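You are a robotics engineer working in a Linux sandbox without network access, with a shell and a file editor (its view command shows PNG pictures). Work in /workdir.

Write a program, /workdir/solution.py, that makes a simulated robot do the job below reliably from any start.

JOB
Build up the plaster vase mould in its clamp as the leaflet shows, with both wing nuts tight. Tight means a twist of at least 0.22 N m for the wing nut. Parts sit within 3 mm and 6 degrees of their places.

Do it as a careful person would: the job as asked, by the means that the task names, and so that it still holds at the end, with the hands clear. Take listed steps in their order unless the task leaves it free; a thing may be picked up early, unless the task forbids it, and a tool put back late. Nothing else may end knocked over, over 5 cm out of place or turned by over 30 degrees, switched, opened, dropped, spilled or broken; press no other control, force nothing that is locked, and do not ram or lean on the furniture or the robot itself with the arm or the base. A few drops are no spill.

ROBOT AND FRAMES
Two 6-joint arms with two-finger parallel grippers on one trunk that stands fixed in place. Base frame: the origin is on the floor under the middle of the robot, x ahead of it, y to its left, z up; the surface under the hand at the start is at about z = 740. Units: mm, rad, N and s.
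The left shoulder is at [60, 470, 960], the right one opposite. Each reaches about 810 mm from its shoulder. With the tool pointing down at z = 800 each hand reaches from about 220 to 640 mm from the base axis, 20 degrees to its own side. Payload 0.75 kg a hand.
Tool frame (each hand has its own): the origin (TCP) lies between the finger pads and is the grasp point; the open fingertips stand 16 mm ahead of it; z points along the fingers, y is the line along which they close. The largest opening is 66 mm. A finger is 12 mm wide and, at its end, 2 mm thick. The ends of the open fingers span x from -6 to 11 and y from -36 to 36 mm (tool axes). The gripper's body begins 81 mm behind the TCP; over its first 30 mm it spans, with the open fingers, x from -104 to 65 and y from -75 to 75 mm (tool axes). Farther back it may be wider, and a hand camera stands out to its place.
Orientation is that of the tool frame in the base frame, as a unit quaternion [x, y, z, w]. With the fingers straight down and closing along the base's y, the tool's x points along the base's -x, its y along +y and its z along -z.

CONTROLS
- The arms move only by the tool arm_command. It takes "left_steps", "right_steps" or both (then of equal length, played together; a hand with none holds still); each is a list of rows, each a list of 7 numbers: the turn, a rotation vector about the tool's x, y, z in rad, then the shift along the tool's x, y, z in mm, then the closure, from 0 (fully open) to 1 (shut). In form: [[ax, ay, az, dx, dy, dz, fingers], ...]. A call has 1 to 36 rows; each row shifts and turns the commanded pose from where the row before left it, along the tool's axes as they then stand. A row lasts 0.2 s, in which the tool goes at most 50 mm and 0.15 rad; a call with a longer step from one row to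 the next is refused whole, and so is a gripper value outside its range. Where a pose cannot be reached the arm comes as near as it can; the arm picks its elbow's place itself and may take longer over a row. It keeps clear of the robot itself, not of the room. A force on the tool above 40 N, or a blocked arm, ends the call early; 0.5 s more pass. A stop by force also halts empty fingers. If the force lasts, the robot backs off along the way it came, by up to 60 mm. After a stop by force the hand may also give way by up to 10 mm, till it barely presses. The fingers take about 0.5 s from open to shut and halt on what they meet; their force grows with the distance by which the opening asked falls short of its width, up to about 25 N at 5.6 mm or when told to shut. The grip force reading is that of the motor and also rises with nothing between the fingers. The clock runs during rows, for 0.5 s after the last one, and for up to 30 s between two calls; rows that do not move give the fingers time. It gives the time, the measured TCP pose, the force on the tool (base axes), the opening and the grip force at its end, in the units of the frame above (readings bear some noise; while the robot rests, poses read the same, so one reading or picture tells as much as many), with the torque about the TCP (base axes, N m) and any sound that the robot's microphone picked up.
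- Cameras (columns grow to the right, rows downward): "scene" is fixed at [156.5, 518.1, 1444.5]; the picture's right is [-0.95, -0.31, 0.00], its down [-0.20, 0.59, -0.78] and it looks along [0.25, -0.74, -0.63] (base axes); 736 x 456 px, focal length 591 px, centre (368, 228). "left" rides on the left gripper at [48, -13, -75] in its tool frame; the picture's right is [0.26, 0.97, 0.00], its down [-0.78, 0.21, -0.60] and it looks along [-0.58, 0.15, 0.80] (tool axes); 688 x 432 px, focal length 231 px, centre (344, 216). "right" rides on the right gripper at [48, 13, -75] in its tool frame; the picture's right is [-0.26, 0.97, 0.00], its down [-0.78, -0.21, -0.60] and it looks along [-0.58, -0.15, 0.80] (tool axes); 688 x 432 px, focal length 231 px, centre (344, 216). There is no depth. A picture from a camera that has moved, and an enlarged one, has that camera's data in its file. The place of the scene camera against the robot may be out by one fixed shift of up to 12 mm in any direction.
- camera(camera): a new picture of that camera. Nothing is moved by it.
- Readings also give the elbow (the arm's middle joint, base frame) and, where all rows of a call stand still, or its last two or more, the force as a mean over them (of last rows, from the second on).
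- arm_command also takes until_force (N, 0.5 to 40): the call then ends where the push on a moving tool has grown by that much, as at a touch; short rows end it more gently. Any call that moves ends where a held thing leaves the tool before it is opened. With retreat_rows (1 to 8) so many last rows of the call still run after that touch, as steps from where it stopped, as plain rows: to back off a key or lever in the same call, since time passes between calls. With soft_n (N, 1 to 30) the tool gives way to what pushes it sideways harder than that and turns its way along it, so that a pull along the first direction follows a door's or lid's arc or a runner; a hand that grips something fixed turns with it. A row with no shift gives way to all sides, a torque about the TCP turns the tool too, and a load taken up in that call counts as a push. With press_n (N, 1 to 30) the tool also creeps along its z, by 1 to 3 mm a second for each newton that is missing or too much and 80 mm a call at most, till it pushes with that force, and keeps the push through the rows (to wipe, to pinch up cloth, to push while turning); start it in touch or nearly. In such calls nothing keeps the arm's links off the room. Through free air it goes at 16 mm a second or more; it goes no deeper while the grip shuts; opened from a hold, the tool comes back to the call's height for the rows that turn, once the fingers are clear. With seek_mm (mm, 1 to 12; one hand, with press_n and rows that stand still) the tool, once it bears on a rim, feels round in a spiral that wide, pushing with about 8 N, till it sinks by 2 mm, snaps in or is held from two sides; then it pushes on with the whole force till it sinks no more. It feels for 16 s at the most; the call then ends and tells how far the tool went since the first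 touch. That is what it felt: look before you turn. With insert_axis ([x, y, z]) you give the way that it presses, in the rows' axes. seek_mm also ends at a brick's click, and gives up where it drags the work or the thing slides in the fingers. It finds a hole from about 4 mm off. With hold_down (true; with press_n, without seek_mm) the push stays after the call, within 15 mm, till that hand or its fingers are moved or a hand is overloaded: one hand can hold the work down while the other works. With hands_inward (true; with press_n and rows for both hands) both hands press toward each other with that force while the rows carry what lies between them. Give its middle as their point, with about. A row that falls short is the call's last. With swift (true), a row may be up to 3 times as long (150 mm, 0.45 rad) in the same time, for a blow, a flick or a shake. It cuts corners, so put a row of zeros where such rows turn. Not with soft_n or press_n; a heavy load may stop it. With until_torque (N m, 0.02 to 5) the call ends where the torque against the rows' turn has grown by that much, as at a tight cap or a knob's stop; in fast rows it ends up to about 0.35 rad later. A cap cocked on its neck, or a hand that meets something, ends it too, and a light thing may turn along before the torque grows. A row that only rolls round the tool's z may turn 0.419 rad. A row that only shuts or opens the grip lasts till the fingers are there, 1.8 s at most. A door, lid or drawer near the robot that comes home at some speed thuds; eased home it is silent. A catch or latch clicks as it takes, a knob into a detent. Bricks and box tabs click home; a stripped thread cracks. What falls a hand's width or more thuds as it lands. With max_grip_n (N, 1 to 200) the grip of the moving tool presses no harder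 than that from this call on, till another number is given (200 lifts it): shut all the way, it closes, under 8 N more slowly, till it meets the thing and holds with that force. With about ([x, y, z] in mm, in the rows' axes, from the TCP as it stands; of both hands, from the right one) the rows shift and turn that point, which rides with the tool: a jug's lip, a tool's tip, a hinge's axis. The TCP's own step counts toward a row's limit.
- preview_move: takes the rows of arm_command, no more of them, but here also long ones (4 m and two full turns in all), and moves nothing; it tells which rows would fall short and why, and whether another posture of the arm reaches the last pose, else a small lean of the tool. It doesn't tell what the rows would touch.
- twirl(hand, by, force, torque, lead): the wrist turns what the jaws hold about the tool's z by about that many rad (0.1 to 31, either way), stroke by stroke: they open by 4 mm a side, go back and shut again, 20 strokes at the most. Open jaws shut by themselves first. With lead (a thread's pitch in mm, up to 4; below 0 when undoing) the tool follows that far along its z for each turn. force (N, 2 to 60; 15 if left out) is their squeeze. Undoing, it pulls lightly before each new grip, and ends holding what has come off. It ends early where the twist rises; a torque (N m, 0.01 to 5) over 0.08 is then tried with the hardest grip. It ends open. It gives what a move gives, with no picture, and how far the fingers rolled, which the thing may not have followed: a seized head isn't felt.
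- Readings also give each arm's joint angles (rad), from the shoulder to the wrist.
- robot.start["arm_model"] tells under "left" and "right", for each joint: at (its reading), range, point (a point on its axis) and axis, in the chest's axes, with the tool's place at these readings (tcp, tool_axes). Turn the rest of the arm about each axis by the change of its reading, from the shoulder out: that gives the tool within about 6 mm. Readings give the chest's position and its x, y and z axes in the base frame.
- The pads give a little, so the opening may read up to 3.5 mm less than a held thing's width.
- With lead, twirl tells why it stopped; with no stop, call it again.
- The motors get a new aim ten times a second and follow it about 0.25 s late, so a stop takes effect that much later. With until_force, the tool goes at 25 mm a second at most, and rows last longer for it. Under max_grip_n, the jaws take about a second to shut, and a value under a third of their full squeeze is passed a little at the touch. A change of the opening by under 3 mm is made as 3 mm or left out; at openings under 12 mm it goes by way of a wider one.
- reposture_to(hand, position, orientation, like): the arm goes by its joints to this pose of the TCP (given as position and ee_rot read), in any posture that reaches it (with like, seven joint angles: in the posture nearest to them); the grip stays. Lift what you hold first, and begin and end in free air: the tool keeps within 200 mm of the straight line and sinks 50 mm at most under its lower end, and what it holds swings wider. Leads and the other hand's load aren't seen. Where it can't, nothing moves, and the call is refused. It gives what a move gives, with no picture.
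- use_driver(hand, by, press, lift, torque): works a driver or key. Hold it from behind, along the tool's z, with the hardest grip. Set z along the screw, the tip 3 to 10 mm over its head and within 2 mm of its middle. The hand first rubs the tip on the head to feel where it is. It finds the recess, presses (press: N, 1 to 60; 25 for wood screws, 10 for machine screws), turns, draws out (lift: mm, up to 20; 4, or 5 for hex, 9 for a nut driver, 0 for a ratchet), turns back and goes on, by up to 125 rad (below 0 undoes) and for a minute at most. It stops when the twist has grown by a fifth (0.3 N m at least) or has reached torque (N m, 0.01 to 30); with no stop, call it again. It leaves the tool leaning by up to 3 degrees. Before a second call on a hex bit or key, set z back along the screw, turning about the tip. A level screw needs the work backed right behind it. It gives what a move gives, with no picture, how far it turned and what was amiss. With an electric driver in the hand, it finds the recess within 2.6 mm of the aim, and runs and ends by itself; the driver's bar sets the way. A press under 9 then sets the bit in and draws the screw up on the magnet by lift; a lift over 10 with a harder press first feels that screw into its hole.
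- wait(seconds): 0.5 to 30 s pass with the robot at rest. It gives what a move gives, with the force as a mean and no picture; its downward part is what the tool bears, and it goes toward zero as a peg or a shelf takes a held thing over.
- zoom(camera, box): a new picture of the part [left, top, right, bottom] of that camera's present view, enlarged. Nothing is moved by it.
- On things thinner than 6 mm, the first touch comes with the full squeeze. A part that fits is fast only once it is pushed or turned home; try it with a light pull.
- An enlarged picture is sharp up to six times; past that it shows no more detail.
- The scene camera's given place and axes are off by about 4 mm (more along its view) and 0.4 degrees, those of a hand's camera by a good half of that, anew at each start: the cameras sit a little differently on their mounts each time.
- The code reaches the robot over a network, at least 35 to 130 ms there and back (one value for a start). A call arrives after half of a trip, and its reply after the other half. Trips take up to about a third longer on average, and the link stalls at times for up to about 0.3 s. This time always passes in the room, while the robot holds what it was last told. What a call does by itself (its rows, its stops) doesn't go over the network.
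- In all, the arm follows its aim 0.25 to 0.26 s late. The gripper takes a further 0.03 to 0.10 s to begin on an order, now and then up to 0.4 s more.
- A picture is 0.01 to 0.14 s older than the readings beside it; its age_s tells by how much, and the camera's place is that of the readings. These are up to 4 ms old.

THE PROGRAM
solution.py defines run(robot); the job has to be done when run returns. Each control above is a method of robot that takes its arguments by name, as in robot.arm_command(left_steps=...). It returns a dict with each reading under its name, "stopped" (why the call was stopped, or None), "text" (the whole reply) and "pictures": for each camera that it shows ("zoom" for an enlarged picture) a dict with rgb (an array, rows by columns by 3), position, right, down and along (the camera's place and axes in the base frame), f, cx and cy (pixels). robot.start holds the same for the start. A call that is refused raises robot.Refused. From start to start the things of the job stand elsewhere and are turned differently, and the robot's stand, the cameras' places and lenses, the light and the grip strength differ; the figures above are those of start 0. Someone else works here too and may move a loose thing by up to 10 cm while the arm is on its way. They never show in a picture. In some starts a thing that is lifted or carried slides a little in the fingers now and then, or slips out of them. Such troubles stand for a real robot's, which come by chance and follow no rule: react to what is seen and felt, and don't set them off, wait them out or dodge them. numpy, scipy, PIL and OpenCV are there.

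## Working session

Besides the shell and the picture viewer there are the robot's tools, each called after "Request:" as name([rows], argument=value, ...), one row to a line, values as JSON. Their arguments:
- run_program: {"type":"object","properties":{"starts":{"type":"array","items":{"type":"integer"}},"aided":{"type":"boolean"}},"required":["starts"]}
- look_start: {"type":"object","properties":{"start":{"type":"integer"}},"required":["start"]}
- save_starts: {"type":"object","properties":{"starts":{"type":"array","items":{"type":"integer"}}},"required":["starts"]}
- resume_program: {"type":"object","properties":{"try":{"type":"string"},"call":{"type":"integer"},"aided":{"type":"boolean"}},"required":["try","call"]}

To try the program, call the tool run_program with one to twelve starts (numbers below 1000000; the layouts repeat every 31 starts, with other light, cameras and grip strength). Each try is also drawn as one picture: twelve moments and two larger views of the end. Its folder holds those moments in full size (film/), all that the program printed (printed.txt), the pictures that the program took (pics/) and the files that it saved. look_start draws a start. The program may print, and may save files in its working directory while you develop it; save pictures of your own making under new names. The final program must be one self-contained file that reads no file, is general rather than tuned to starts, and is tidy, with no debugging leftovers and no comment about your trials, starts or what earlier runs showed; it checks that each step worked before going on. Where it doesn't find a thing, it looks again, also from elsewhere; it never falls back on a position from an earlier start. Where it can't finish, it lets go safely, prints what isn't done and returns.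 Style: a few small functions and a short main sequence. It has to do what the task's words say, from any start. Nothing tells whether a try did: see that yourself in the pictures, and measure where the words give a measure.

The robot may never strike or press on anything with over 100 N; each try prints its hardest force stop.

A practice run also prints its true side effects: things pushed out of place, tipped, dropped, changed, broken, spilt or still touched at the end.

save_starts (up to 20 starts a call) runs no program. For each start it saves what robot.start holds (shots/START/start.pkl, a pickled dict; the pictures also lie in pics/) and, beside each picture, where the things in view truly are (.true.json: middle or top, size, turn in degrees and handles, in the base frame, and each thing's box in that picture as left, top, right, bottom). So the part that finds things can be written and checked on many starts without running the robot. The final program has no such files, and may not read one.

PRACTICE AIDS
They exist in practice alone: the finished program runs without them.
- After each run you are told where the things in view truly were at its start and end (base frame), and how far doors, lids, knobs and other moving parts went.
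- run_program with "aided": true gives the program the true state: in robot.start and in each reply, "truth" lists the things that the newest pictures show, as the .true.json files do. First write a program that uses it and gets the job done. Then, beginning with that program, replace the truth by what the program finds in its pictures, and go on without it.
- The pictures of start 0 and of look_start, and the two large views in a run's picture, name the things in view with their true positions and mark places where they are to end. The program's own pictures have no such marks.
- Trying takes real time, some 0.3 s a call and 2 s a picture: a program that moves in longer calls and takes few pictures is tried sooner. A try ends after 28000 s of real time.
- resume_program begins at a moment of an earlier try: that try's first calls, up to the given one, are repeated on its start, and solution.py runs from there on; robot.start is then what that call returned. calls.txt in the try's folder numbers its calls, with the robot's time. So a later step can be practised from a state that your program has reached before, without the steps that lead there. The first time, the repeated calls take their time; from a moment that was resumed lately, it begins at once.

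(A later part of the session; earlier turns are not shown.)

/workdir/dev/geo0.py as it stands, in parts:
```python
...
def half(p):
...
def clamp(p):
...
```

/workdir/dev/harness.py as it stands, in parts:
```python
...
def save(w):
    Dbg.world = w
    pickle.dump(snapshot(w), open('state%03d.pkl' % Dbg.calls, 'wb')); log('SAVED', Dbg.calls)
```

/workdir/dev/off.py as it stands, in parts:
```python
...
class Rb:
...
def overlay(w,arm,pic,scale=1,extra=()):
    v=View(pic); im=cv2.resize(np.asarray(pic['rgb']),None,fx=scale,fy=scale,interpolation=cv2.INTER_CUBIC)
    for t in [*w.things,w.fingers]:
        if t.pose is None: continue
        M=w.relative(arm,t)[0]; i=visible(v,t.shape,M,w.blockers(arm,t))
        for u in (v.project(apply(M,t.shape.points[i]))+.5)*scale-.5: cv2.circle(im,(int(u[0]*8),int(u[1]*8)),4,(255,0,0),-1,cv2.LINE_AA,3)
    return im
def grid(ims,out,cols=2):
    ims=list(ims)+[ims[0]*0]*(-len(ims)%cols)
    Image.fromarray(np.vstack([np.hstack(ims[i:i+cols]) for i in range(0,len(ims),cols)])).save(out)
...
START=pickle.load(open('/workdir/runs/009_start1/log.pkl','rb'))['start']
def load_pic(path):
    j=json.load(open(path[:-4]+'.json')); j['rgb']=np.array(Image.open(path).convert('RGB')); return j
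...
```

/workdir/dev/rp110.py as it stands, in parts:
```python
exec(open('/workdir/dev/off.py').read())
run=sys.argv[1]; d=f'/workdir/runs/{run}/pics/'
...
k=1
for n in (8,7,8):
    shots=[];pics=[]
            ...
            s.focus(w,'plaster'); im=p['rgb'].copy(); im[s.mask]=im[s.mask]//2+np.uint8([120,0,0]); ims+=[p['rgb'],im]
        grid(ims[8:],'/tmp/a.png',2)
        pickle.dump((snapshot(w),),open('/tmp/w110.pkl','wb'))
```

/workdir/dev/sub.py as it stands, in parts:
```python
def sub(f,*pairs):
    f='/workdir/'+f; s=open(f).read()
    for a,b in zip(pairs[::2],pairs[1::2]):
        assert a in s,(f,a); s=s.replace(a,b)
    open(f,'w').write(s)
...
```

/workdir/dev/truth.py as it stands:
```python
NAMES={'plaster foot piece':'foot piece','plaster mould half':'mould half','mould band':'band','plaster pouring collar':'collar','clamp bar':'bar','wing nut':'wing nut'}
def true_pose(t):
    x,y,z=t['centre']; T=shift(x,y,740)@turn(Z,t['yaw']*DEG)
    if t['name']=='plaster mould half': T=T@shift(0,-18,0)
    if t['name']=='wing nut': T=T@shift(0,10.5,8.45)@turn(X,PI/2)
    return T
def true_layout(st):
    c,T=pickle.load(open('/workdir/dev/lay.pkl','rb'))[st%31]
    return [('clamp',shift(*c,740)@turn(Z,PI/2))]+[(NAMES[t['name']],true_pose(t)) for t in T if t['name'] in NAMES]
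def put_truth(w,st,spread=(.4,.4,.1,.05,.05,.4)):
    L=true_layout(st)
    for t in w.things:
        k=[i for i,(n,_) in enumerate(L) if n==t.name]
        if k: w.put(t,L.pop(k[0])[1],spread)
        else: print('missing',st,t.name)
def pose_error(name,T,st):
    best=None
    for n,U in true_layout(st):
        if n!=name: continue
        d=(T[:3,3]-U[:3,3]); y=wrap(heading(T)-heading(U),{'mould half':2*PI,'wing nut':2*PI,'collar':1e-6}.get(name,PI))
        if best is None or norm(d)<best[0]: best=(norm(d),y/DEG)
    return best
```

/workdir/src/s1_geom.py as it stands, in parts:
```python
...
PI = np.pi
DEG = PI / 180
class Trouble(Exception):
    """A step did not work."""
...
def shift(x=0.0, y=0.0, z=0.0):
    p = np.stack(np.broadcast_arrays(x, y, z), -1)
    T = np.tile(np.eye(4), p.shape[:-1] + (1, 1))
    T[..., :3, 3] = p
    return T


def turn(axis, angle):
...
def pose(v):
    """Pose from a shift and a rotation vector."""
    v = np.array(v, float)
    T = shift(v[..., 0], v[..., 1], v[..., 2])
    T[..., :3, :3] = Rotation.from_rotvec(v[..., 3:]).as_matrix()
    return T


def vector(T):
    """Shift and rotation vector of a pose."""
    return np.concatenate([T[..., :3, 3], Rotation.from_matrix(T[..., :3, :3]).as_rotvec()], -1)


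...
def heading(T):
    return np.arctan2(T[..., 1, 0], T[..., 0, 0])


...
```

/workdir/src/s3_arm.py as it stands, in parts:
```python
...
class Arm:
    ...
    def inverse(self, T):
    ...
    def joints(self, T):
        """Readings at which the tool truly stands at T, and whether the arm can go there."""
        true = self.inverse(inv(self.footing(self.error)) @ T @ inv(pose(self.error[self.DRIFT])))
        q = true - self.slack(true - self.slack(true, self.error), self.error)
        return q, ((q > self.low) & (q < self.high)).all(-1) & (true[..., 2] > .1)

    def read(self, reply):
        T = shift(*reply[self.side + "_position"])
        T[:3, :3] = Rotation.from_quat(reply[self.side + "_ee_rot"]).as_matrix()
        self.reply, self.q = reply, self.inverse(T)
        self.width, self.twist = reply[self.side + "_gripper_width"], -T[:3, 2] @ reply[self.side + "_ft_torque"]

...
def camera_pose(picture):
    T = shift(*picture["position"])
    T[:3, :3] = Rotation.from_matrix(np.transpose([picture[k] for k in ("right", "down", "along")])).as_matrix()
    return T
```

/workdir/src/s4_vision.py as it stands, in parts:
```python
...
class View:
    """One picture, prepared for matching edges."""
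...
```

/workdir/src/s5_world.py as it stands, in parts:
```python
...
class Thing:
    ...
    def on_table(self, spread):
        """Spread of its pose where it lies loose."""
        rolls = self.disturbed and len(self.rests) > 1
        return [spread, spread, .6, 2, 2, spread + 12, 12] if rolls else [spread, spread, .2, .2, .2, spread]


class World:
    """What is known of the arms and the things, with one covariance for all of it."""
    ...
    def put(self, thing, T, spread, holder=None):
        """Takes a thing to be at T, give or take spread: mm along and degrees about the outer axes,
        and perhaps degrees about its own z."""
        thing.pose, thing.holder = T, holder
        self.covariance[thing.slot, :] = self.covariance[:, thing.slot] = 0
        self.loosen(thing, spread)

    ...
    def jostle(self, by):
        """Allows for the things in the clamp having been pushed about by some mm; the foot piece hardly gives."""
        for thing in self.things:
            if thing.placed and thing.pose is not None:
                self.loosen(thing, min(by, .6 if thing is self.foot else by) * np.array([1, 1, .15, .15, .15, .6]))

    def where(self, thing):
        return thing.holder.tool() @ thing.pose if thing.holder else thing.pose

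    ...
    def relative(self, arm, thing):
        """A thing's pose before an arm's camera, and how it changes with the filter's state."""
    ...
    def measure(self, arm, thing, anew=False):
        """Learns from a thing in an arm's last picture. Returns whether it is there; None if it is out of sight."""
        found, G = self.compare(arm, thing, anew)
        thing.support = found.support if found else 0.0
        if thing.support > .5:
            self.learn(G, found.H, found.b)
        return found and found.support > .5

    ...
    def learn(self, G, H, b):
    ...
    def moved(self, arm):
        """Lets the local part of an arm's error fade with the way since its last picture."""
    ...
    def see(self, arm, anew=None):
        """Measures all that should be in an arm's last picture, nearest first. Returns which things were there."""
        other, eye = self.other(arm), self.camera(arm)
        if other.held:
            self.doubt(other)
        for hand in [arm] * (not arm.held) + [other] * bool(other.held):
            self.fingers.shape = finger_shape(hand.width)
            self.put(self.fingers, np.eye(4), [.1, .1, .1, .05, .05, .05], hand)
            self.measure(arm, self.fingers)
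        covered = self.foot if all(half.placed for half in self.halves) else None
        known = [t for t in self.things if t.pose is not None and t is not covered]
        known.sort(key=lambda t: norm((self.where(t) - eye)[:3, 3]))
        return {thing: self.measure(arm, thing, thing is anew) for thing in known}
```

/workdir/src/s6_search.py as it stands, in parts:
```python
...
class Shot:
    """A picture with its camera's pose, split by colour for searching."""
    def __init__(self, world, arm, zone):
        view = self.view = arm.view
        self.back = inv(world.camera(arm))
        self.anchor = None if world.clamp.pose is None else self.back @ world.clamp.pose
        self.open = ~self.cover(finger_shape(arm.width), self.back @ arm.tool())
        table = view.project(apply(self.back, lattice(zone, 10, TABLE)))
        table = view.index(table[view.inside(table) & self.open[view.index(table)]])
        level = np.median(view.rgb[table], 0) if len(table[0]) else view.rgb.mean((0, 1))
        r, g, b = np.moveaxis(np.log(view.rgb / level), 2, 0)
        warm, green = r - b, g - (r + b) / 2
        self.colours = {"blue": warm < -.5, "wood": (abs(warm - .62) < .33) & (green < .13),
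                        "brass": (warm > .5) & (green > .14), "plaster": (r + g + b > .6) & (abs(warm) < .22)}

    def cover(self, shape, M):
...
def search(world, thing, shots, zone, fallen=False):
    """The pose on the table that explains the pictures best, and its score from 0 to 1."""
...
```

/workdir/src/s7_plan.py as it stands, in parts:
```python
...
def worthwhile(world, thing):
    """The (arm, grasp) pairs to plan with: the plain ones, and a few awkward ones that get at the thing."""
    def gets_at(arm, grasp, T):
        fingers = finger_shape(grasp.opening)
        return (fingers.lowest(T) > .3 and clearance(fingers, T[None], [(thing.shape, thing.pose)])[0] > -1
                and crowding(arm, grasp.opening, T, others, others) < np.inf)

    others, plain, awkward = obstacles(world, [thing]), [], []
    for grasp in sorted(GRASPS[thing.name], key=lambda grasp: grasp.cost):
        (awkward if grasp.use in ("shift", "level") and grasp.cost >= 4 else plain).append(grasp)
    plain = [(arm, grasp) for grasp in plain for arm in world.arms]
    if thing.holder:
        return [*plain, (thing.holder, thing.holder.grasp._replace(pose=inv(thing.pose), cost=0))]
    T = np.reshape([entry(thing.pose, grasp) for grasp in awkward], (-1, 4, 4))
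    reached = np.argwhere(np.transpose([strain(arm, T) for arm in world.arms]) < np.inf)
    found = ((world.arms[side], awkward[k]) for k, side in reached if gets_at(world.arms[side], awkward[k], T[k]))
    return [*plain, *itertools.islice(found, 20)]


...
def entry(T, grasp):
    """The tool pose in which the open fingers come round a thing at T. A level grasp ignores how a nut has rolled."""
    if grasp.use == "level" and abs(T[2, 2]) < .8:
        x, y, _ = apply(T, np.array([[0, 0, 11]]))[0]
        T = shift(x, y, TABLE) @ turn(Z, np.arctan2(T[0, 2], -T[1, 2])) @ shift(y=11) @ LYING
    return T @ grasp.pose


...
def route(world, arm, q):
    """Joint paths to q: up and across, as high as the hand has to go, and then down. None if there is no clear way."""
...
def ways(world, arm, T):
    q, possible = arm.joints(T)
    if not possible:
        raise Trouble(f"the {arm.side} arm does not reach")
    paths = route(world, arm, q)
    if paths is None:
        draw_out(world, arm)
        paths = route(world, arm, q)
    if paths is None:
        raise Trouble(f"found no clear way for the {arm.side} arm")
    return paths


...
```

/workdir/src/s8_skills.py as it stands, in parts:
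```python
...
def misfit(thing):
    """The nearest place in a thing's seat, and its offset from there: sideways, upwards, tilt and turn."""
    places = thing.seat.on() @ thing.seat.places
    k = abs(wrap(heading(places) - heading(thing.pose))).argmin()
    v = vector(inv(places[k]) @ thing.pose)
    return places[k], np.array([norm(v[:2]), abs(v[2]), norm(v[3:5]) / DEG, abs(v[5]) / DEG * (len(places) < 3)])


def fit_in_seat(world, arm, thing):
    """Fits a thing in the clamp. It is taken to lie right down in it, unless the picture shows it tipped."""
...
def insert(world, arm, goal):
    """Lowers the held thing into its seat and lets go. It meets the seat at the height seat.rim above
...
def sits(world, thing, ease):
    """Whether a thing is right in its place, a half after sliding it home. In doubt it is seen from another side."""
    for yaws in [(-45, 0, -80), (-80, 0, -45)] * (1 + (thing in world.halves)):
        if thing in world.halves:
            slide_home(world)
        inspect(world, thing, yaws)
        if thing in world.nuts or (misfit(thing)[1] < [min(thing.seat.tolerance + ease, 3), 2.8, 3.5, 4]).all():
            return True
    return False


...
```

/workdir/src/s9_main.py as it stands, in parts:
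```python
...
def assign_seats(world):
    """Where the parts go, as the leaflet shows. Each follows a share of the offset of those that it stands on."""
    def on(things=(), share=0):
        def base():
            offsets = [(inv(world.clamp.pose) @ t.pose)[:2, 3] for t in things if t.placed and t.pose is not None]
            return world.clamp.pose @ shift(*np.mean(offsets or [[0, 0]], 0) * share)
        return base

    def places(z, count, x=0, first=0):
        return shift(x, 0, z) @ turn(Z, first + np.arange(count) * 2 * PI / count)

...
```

View /tmp/b.png

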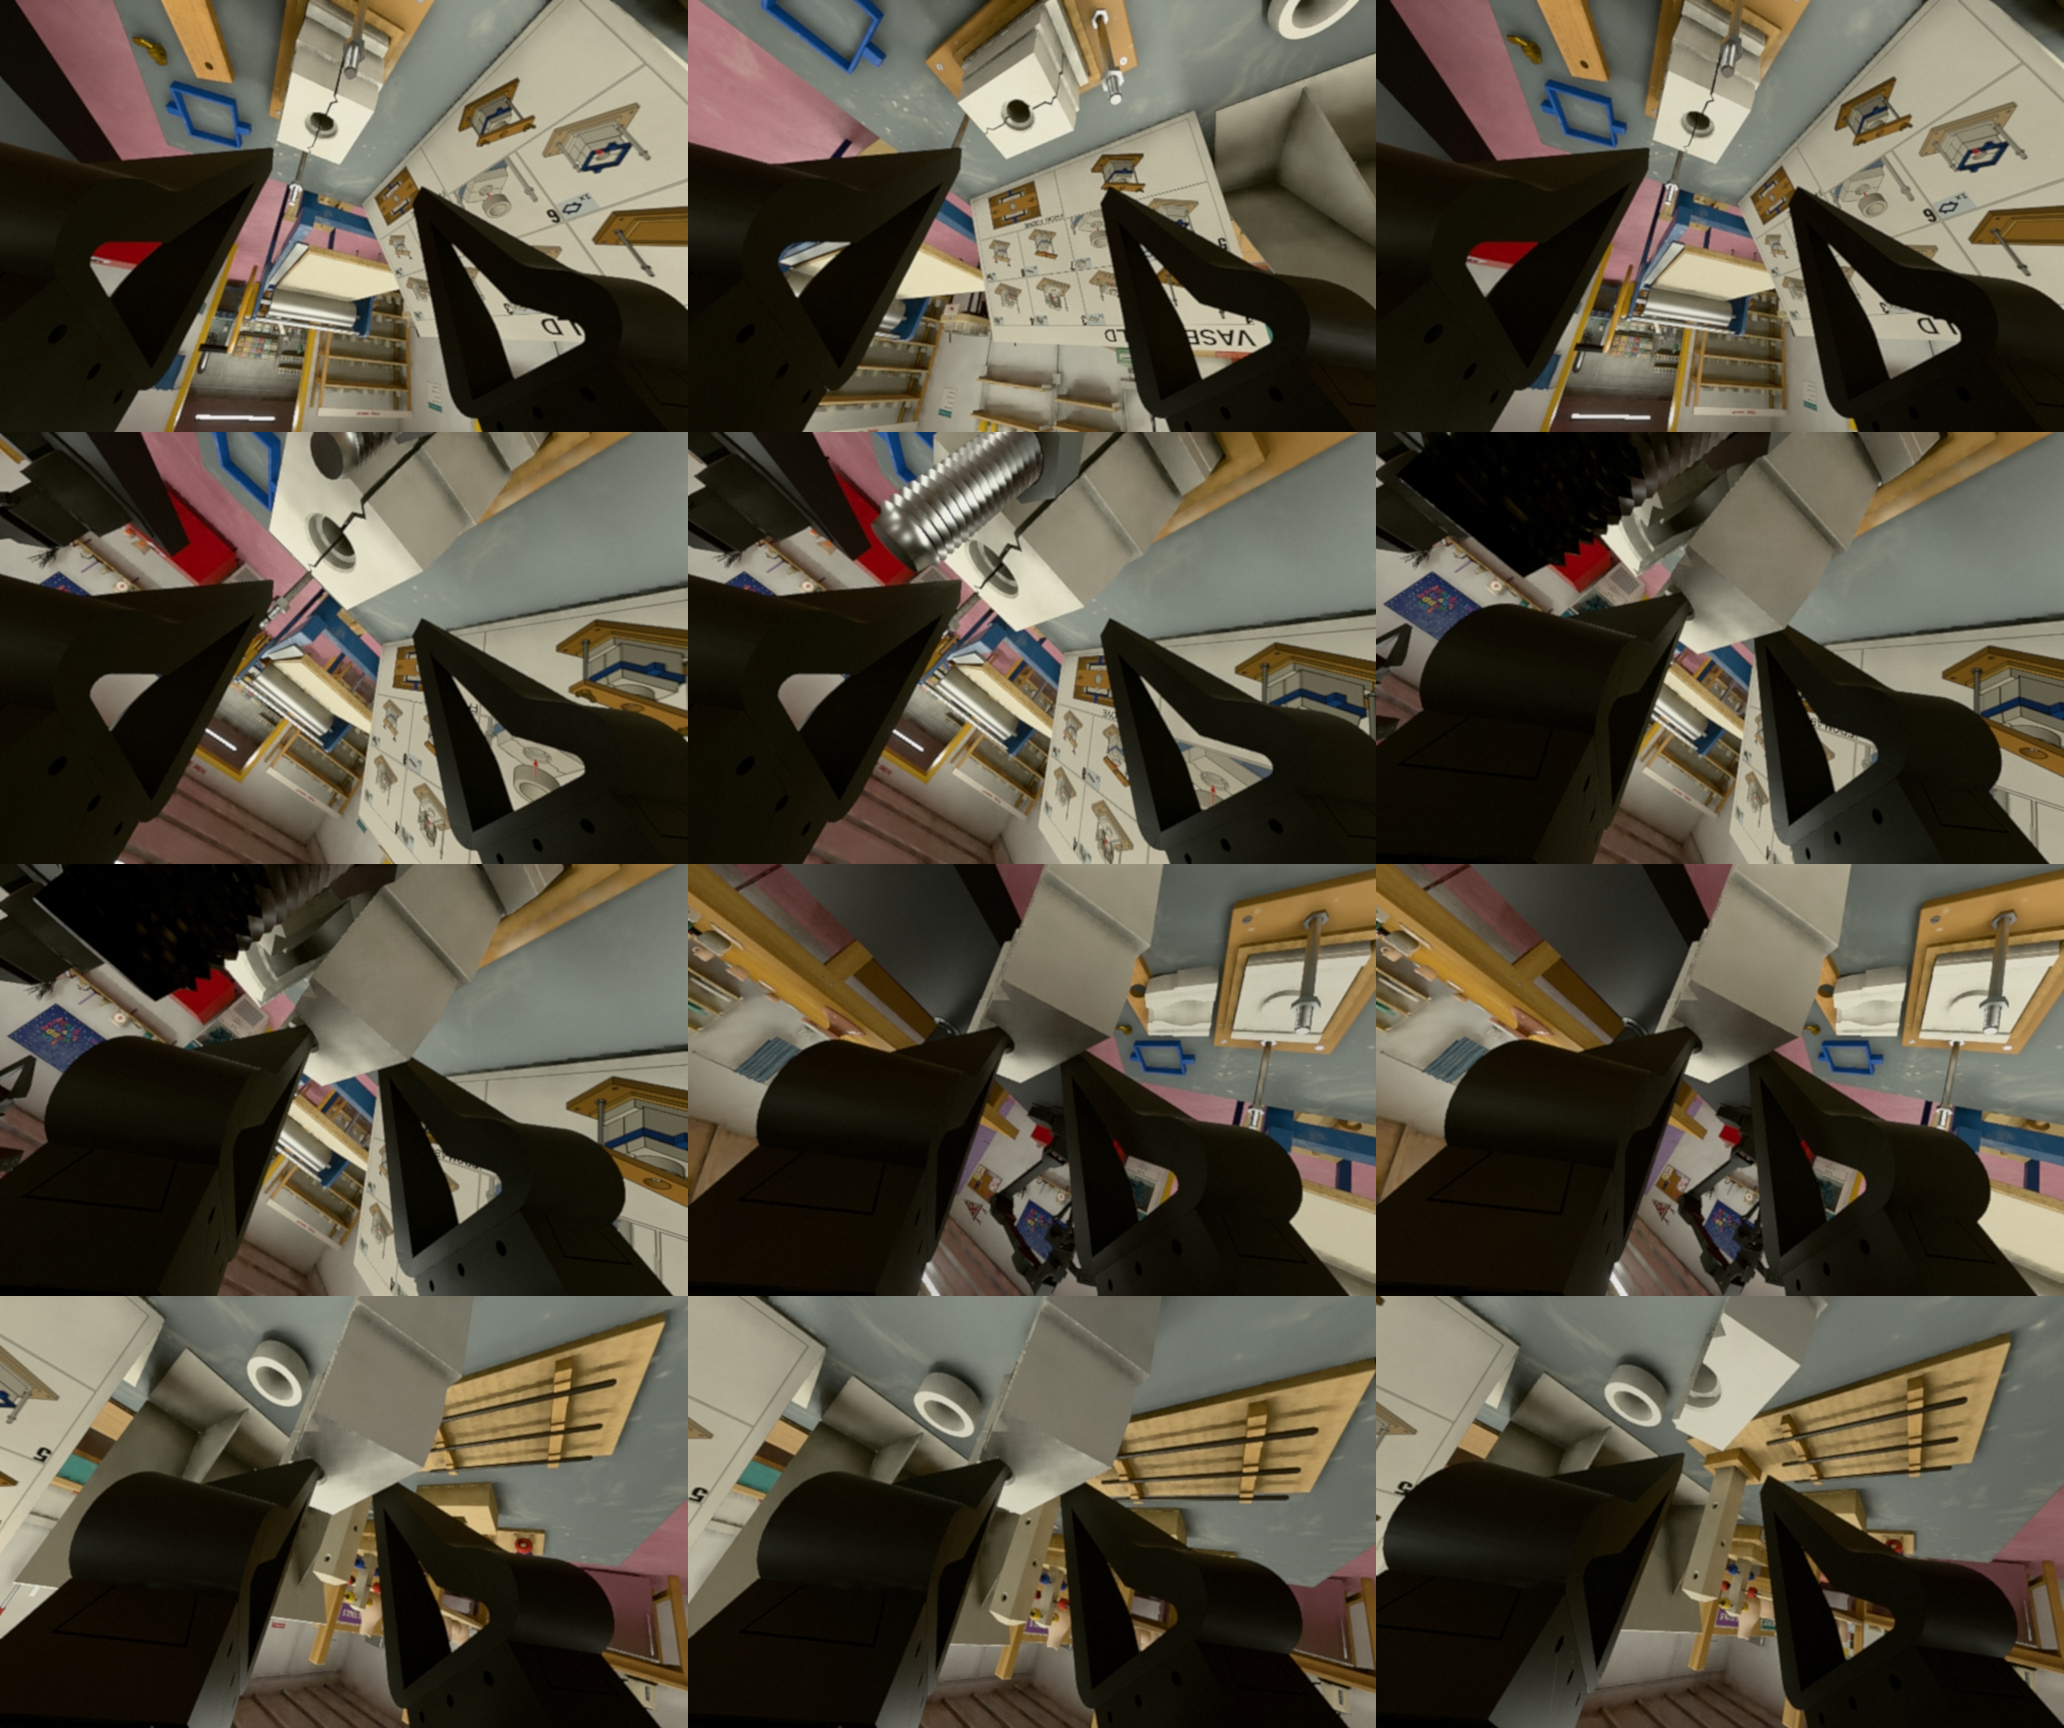

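View /tmp/c.png

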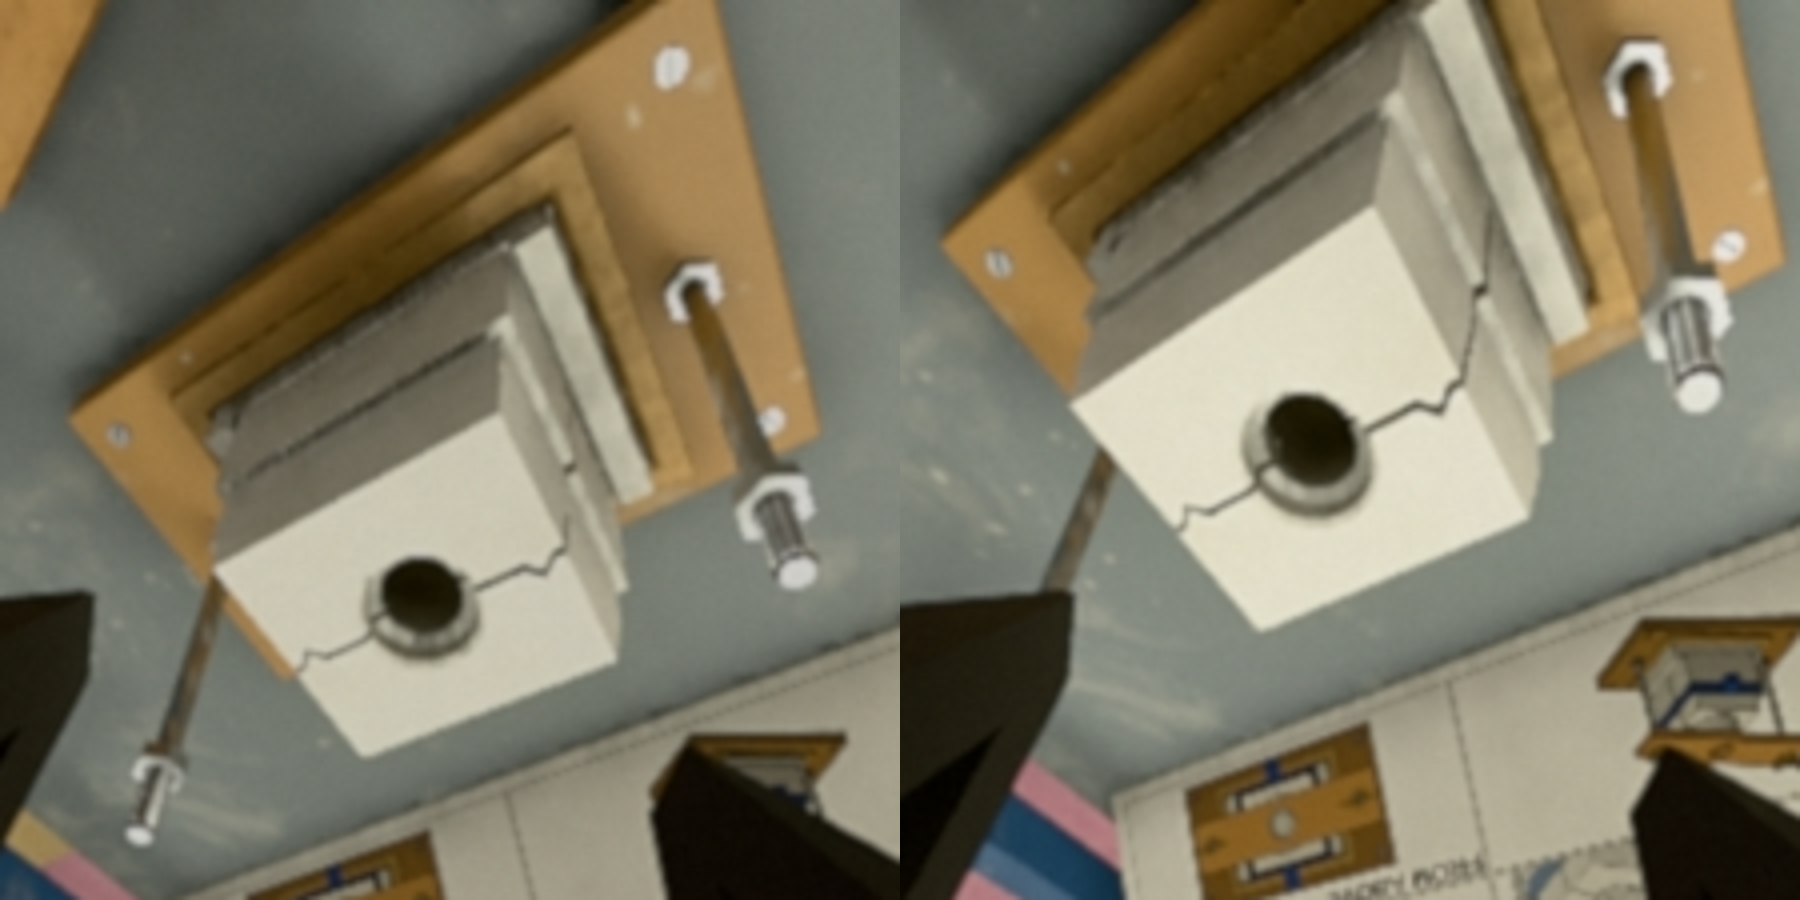

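```bash
cd /workdir; export OMP_NUM_THREADS=1 OPENBLAS_NUM_THREADS=1; cat > dev/rp115.py <<'E'
exec(open('/workdir/dev/off.py').read())
d='/workdir/runs/045_start115/pics/'
w=World(Rb(START))
def load(n):
    f=glob.glob(d+'%03d_*.png'%n)[0]
    pic=load_pic(f); arm=w.arms['left' in f]
    arm.q=arm.inverse(camera_pose(pic)@inv(arm.lens)); arm.view=View(pic); w.moved(arm); return arm,pic
arm,pic=load(5); w.see(arm); zone=np.array([[300,-300],[700,250]])
T,score=search(w,w.clamp,[Shot(w,arm,zone)],zone)
w.put(w.clamp,T@turn(Z,PI*(np.sin(heading(T))<0)),[40,40,.1,.05,.05,10]); spread=np.array([6,6,1e3,9,9,.04])
w.learn(w.relative(arm,w.clamp)[1],np.diag(spread**-2),np.zeros(6)); w.measure(arm,w.clamp); print(w.clamp.pose[:3,3])
for n in (7,10,12,15,21,24,26,29): arm,pic=load(n); w.see(arm)
C=w.clamp.pose; off=C[:3,3]-[490,20,740]; print(off)
for t,(x,y,a) in ((w.band,(342,-146,-83)),(w.bar,(325,28,-72)),(w.collar,(568,263,0))): w.put(t,shift(x+off[0],y+off[1],740)@turn(Z,a*DEG),t.on_table(4))
for n in (7,10,12,15,21,24,26,29): arm,pic=load(n); w.see(arm)
for k,t in enumerate(w.halves+w.nuts): t.pose=shift(-k,k)
assign_seats(w)
for t in w.nuts: t.pose=None
for t in w.foot,*w.halves: w.put(t,t.seat.on()@t.seat.places[0],[1,1,.3,.3,.3,2]); t.placed=True
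w.jostle(2); w.arms[0].q=w.arms[0].inverse(shift(230,-400,1080)@turn(Y,PI))
ims=[]
for n,t in ((264,1),(266,0),(269,0),(271,0),(273,0)):
    t=w.halves[t]; arm,pic=load(n); thought=t.pose
    w.put(t,thought,[3,3,5,8,8,3]); w.see(arm); t.pose=thought
    r=fit_in_seat(w,arm,t); print(n,r,round(t.support,2),misfit(t)[1],[vector(inv(misfit(h)[0])@h.pose)*[1,1,1,57,57,57] for h in w.halves])
    ims.append(overlay(w,arm,pic,4)[:900,920:1820])
grid(ims,'/tmp/a.png',3)
E
time python3 dev/rp115.py
```

```text
[490.2  26.1 740. ]
[ 2.8  8.5 -0. ]
264 True 0.75 [0.2 0.  0.1 0. ] [array([ 0.4,  2.4,  0.2, -0.1,  0. , -0.5]), array([-0.1,  0.1,  0. ,  0. , -0. ,  0. ])]
266 True 0.89 [2.6 0.1 0.2 0.4] [array([ 0.4,  2.5,  0.1,  0.1,  0.2, -0.4]), array([ 0.1,  0. ,  0.1,  0.1, -0.3,  0.1])]
269 True 0.97 [2.6 0.1 0.1 0.3] [array([ 0.8,  2.5,  0.1,  0. ,  0.1, -0.3]), array([ 0.3, -0. ,  0.2,  0.1, -0.3,  0.1])]
271 True 0.91 [2.7 0.1 0.2 0.4] [array([ 0.4,  2.7,  0.1,  0.1,  0.2, -0.4]), array([ 0.2,  0.1,  0.2,  0.2, -0.4,  0.1])]
273 True 0.97 [2.8 0.  0.  0.3] [array([ 1.1,  2.5,  0. ,  0. , -0. , -0.3]), array([ 0.3,  0. ,  0.3,  0.2, -0.4,  0.1])]
real	0m36.868s
user	0m29.401s
sys	0m6.746s
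```

```bash
cd /workdir; export OMP_NUM_THREADS=1 OPENBLAS_NUM_THREADS=1; cat dev/sub.py; python3 - <<'E'
import sys; sys.path.insert(0,'dev')
from sub import sub
sub('src/s6_search.py','''        self.colours = {"blue": warm < -.5, "wood": (abs(warm - .62) < .33) & (green < .13),
                        "brass": (warm > .5) & (green > .14), "plaster": (r + g + b > .6) & (abs(warm) < .22)}
''','''        burnt = view.rgb > 250
        self.colours = {"blue": warm < -.5, "brass": (warm > .5) & (green > .14),
                        "wood": (abs(warm - .62) < .33) & (green < .13 + .12 * burnt[..., 0]),
                        "plaster": (r + g + b > .6) & (abs(warm) < .22) | burnt.all(2)}
''')
E
sed -i 's/for n in (8,7,8):/for n in (8,):/' dev/rp110.py; (python3 dev/rp110.py 045_start110 > /tmp/o110.txt 2>&1 &) ; python3 -c "
from PIL import Image
import numpy as np
d='runs/045_start115/pics/'
n=['%03d_left'%k for k in (344,352,356,358,362,366,374,379,384,389,394,400,407,414,421,425,433,442,449,454)]
ims=[np.array(Image.open(d+k+'.png').convert('RGB').resize((459,288))) for k in n]
Image.fromarray(np.vstack([np.hstack(ims[i:i+4]) for i in range(0,20,4)])).save('/tmp/b.png')
"; grep -v "arm_command$\|camera$" runs/045_start111/calls.txt runs/045_start106/calls.txt | head; sleep 45; cat /tmp/o110.txt
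```

```text
def sub(f,*pairs):
    f='/workdir/'+f; s=open(f).read()
    for a,b in zip(pairs[::2],pairs[1::2]):
        assert a in s,(f,a); s=s.replace(a,b)
    open(f,'w').write(s)
def between(f,a,b,new):
    f='/workdir/'+f; s=open(f).read(); i=s.index(a); j=s.index(b,i) if b else len(s)
    open(f,'w').write(s[:i]+new+s[j:])
```

View /tmp/b.png

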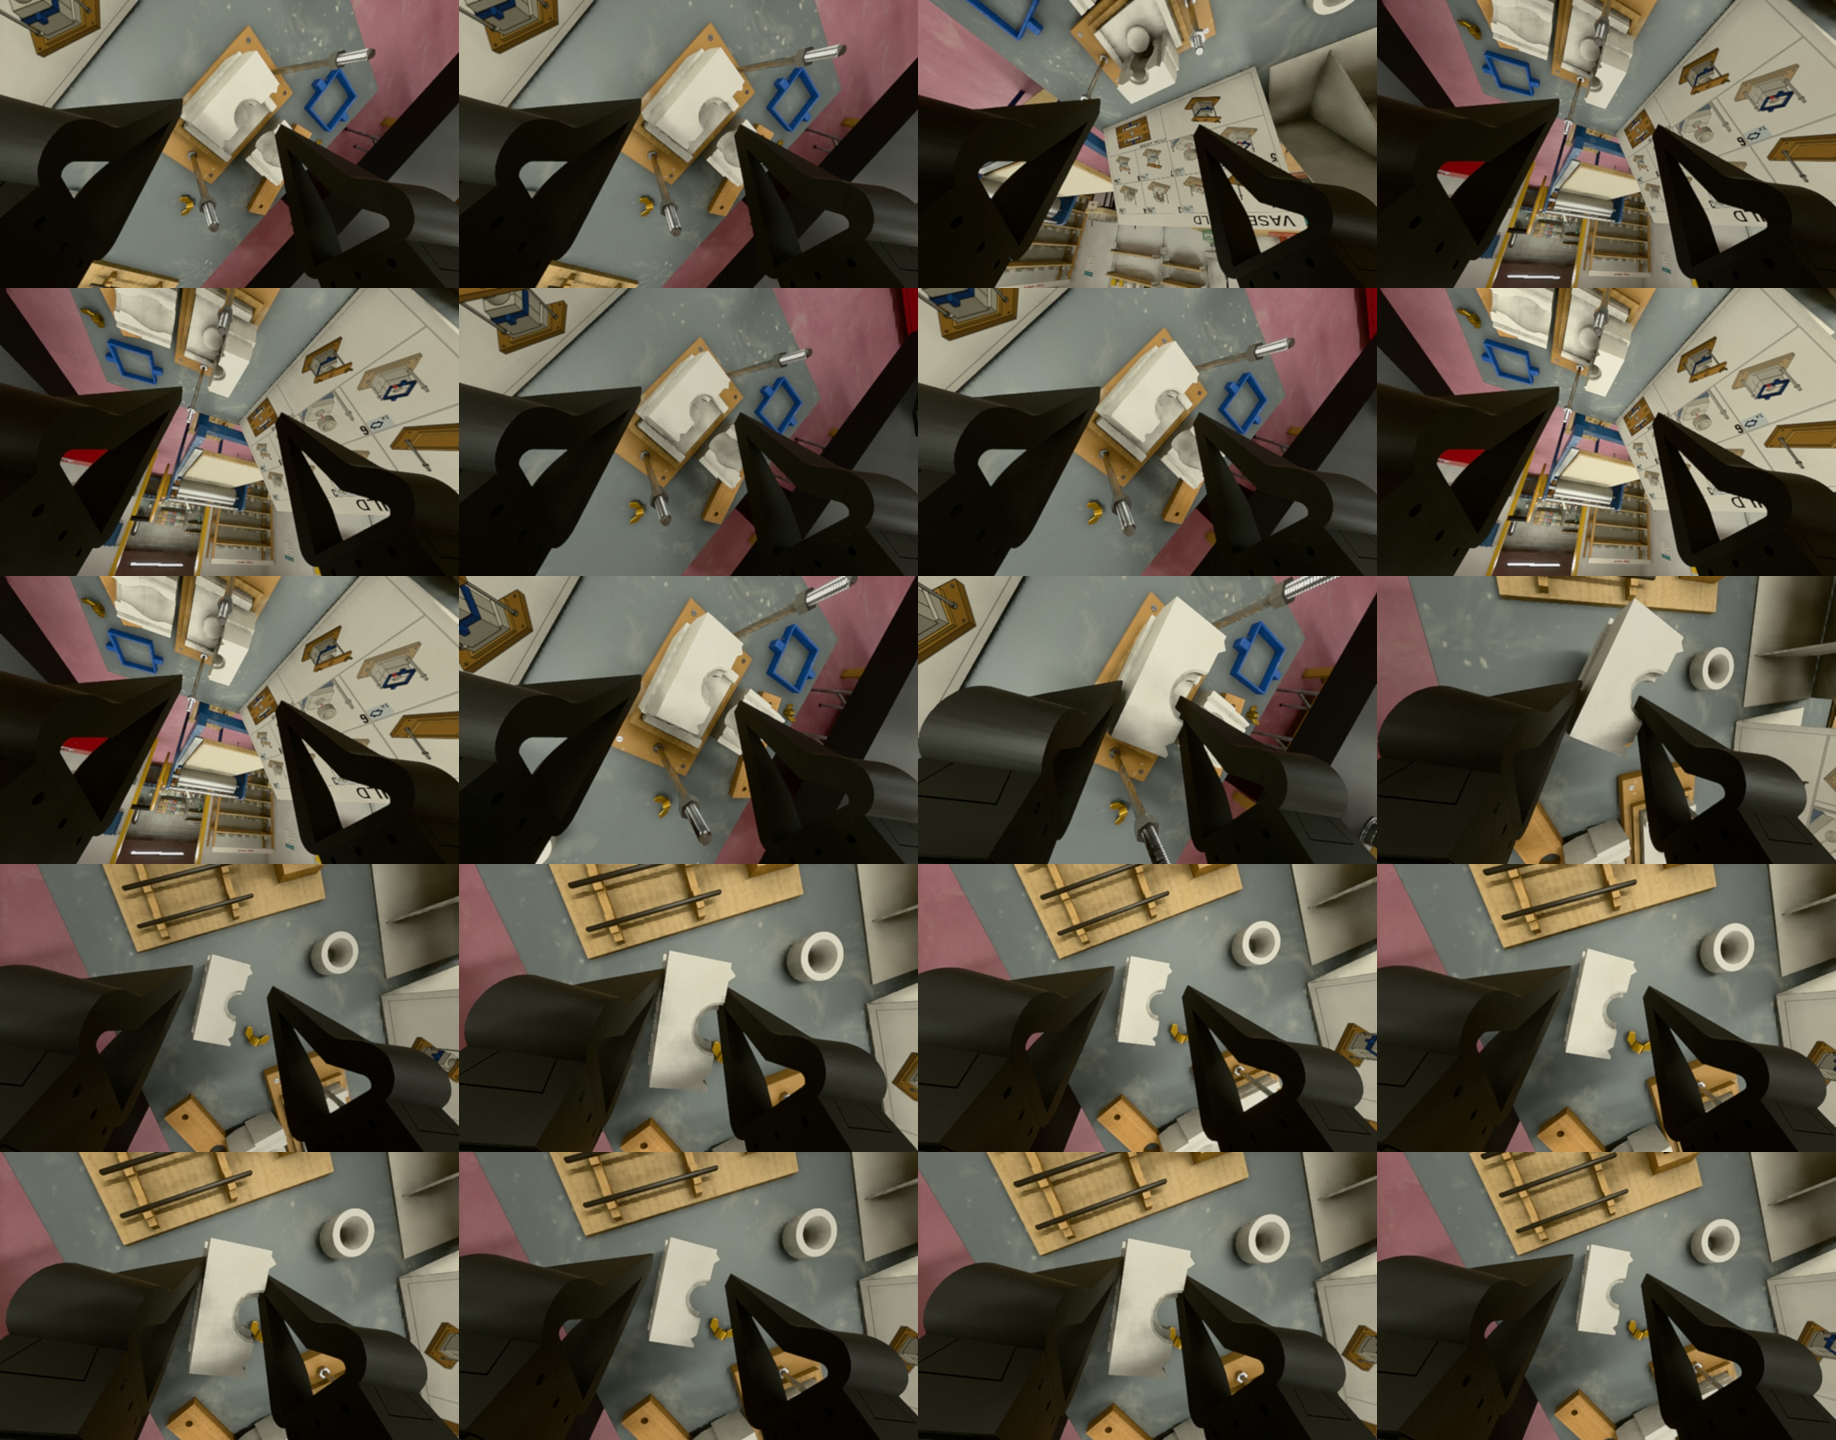

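```bash
cd /workdir; export OMP_NUM_THREADS=1 OPENBLAS_NUM_THREADS=1; cat /tmp/o110.txt; python3 - <<'E'
import sys; sys.path.insert(0,'dev')
from sub import sub
sub('src/s8_skills.py','''    """Whether a thing is right in its place, a half after sliding it home. In doubt it is seen from another side."""
''','''    """Whether a thing is right in its place, a half after sliding it home. In doubt it is seen from another side.
    A closed mould is not opened again for a narrow gap, which the band will draw shut."""
''','''        if thing in world.nuts or (misfit(thing)[1] < [min(thing.seat.tolerance + ease, 3), 2.8, 3.5, 4]).all():
            return True
    return False
''','''        if thing in world.nuts or (misfit(thing)[1] < [min(thing.seat.tolerance + ease, 3), 2.8, 3.5, 4]).all():
            return True
    return thing in world.halves and world.mould_closed() and (misfit(thing)[1] < [4, 2.8, 3.5, 4]).all()
''')
sub('src/s5_world.py','''    def where(self, thing):
''','''    def mould_closed(self):
        return all(half.placed for half in self.halves)

    def where(self, thing):
''','''        covered = self.foot if all(half.placed for half in self.halves) else None
''','''        covered = self.foot if self.mould_closed() else None
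''')
sub('src/s7_plan.py','''    """The (arm, grasp) pairs to plan with: the plain ones, and a few awkward ones that get at the thing."""
''','''    """The (arm, grasp) pairs to plan with: the plain ones, and a few awkward ones that get at the thing.
    A half that stands against the other one is never taken askew, as that would knock the other over."""
''','''    T = np.reshape([entry(thing.pose, grasp) for grasp in awkward], (-1, 4, 4))
''','''    if thing in world.halves and world.mould_closed():
        return plain
    T = np.reshape([entry(thing.pose, grasp) for grasp in awkward], (-1, 4, 4))
''','''    q, possible = arm.joints(T)
    if not possible:
        raise Trouble(f"the {arm.side} arm does not reach")
    paths = route(world, arm, q)
''','''    """The paths of a route to T, or to just short of it at the limit of the arm's reach."""
    inward = (arm.base - T)[:2, 3]
    q, possible = arm.joints(shift(*np.outer(inward / norm(inward), [0, 3, 6, 9])) @ T)
    if not possible.any():
        raise Trouble(f"the {arm.side} arm does not reach")
    q = q[possible.argmax()]
    paths = route(world, arm, q)
''')
E
python3 - <<'E'
import re
for r in ('111','106'):
    L=[l.split() for l in open(f'/workdir/runs/045_start{r}/calls.txt')]
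    print(r, len(L), L[:2])
E
cat runs/045_start111/printed.txt; ls runs/045_start111/film
```

```text
111 882 [['1', '8.1', 's', 'arm_command'], ['2', '11.5', 's', 'arm_command']]
106 716 [['1', '7.9', 's', 'arm_command'], ['2', '11.3', 's', 'arm_command']]
Trying again: the right arm was stopped: stopped in row 10 (right hand): the force on the tool passed its limit at 40 N (the readings are from after the stop); the commanded pose is now the measured one
The mould is built up in its clamp and both wing nuts are tight.
00_0s.png
01_44s.png
02_124s.png
03_236s.png
04_362s.png
05_505s.png
06_705s.png
07_961s.png
08_1258s.png
09_1552s.png
10_1820s.png
11_2049s.png
```

View /workdir/runs/045_start111/film.png

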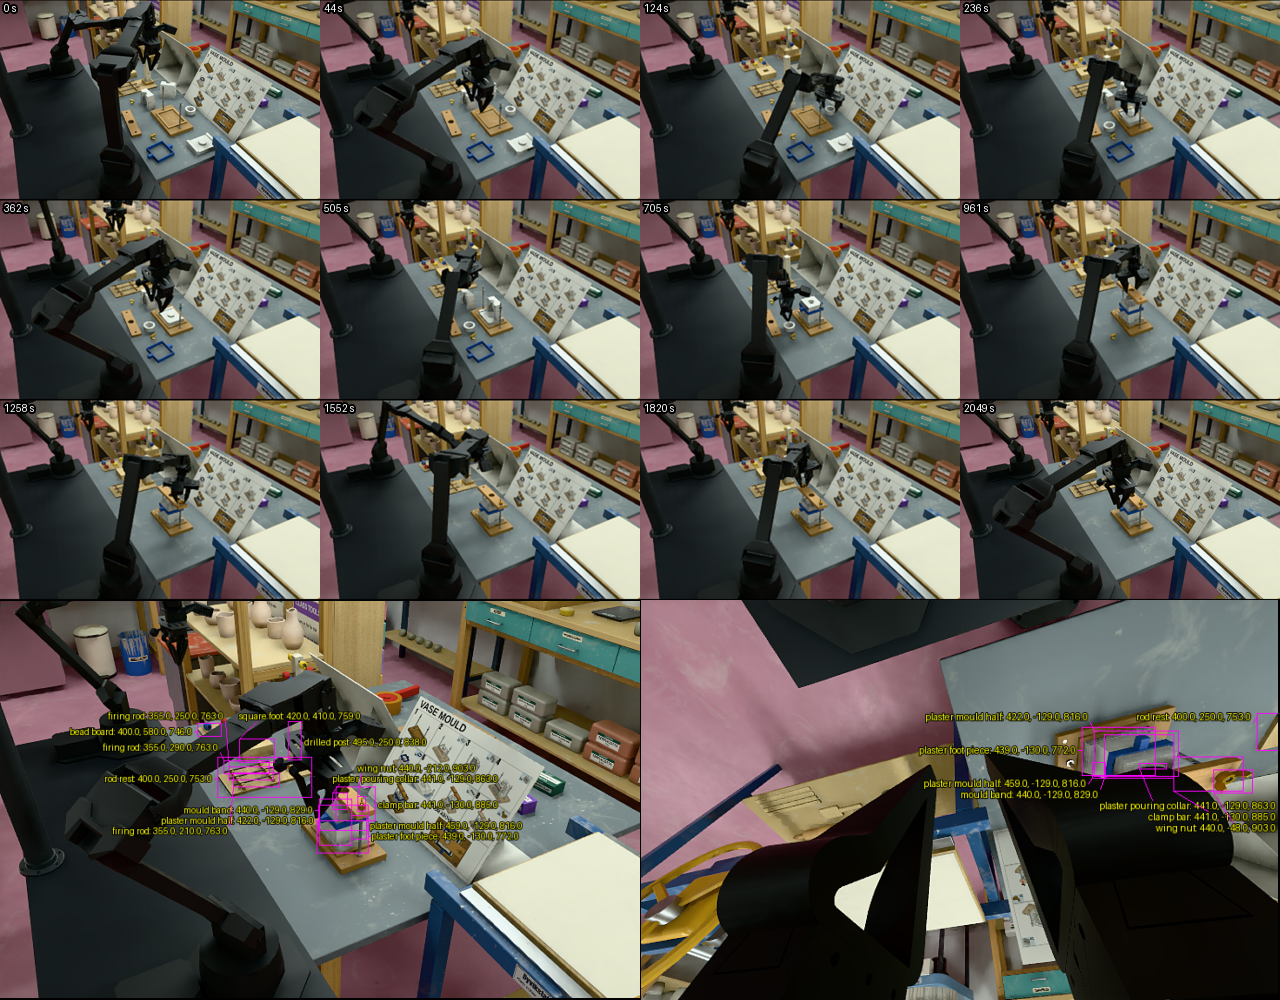

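```bash
cd /workdir; cat /tmp/o110.txt; pgrep -af rp110; python3 - <<'E'
import glob,json
import numpy as np
d='/workdir/runs/045_start111/'
cams=[l.split() for l in open(d+'calls.txt') if 'camera' in l]
fs=[f for f in sorted(glob.glob(d+'pics/*.json')) if '000_' not in f]
print(len(cams),len(fs))
out=[]
for c,f in zip(cams,fs):
    j=json.load(open(f)); p=np.array(j['position']); R=np.array([j['right'],j['down'],j['along']]).T
    s=1 if 'left' in f else -1
    L=np.array([[.26*s,.97,0],[-.78,.21*s,-.6],[-.58,.15*s,.8]]).T
    Rt=R@L.T; t=p-Rt@np.array([48,-13*s,-75])
    out.append('%s/%s %s%s'%(c[0],f.split('/')[-1][:5],int(float(c[1])),np.round(t-[440,-130,740]).astype(int)))
print('; '.join(out[100:]))
E
```

```text
189 189
361/402_r 826[  2  -1 135]; 366/407_r 832[  2   2 133]; 371/412_r 837[  3   1 133]; 381/422_r 849[  4   1 133]; 385/426_r 858[-27 -25 311]; 387/429_r 866[-179   76   74]; 389/431_r 869[-181   76   49]; 394/436_r 876[-182   73   45]; 397/439_r 889[ -3   2 202]; 399/441_r 891[  0   0 192]; 404/446_r 896[  1  -2 183]; 408/450_r 901[  2  -4 178]; 411/453_r 904[ -1  -2 189]; 419/462_r 913[  1  -1 185]; 426/469_r 920[ -2  -2 185]; 433/476_r 927[  0   0 184]; 437/480_r 932[  1   0 178]; 440/483_r 935[  4  -1 191]; 444/487_r 939[  1  -1 183]; 448/491_r 945[  2  -1 178]; 451/494_r 948[  1   0 189]; 459/502_r 956[ -3   0 185]; 466/510_r 963[ -2  -1 184]; 470/514_r 968[ -2   0 178]; 473/517_r 971[  1  -3 188]; 479/523_r 977[  0  -3 185]; 481/525_r 980[ -1  -3 172]; 486/530_r 987[  0  -2 156]; 490/534_r 998[-29 -28 334]; 492/536_r 1009[-132  -60   78]; 494/539_r 1012[-134  -63   50]; 499/544_r 1019[-137  -66   49]; 502/547_r 1033[-122  151   88]; 504/549_r 1035[-122  154   51]; 510/555_r 1045[-123  154   72]; 515/561_l 1075[-119  144   71]; 517/563_l 1077[-119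  148   51]; 522/568_l 1085[-120  145   50]; 525/571_l 1096[-61 135 211]; 528/574_r 1108[-64 112 263]; 530/576_r 1110[-65 110 245]; 539/586_r 1130[-67 114 241]; 541/588_r 1137[ -3 -82 207]; 543/590_r 1139[ -4 -80 195]; 551/598_r 1147[ -5 -83 187]; 553/600_r 1149[ -3 -82 188]; 561/608_r 1165[ -27 -108  357]; 563/610_r 1171[  1 -79 204]; 571/619_r 1195[  0 -81 205]; 579/627_r 1221[  0 -79 206]; 587/635_r 1247[  2 -81 204]; 596/645_r 1273[  2 -82 207]; 604/653_r 1299[  0 -81 206]; 613/663_r 1326[  0 -82 205]; 622/672_r 1353[  0 -81 206]; 631/681_r 1381[  0 -82 206]; 640/691_r 1410[ -1 -82 205]; 648/699_r 1436[  2 -82 206]; 656/707_r 1462[  1 -82 204]; 664/716_r 1488[  1 -82 207]; 675/727_r 1503[  0 -84 197]; 679/731_l 1524[-108  232   71]; 681/733_l 1526[-107  229   50]; 686/738_l 1533[-107  231   46]; 688/740_l 1542[-62 134 211]; 691/744_r 1554[-61 102 256]; 693/746_r 1556[-61 103 242]; 701/754_r 1576[-65 110 243]; 703/756_r 1585[  3  87 206]; 705/758_r 1586[  4  89 195]; 710/763_r 1592[  5  88 186]; 718/771_r 1609[-51  34 347]; 720/773_r 1616[  0  79 210]; 728/782_r 1644[  0  79 212]; 736/790_r 1673[ -1  77 204]; 745/799_r 1700[ -2  79 208]; 754/809_r 1728[ -2  79 210]; 763/818_r 1757[ -1  79 215]; 771/826_r 1784[ -2  77 208]; 780/835_r 1814[ -3  77 207]; 791/847_r 1843[ -1  77 206]; 803/859_r 1873[ -2  80 212]; 813/869_r 1902[ -2  79 209]; 821/878_r 1930[ -2  78 206]; 838/895_r 1955[ -6  79 200]; 841/898_r 1966[ -26 -107  354]; 843/900_r 1971[  1 -79 205]; 868/925_r 2010[  0 -81 204]; 881/939_r 2040[ -1 -84 196]
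```

```bash
cd /workdir; sleep 5; cat /tmp/o110.txt; pgrep -af rp110; ps aux --sort=-%cpu | head -5 | cut -c1-200
```

```text
USER       PID %CPU %MEM    VSZ   RSS TTY      STAT START   TIME COMMAND
agent    16838 20.0  0.1   7112  4208 ?        R    12:32   0:00 ps aux --sort=-%cpu
root     16107  1.1  0.0      0     0 ?        I    11:25   0:44 [kdamond.0]
```

```bash
cd /workdir; while pgrep -f rp110 >/dev/null; do sleep 2; done; cat /tmp/o110.txt
```

```text
[ 539.2 -139.1  740. ]
bar 0.86 [ 384.7 -101.4  746.9] -112.19596033687539
band 0.61 [ 477.1 -300.6  747.9] 83.64509638791905
foot piece 0.56 [ 629.1 -332.9  753.4] -51.67763384170537
mould half 0.42 [535.  123.4 780. ] -72.65226029325558
mould half 0.37 [672.  117.8 780. ] -97.60235236718114
collar 0.54 [432.3 130.3 754.4] -96.50335187327393
wing nut 0.56 [ 366.2 -260.8  748.5] -51.22166169453728
wing nut 0.54 [403.4  48.  748.5] -84.868327042512
```

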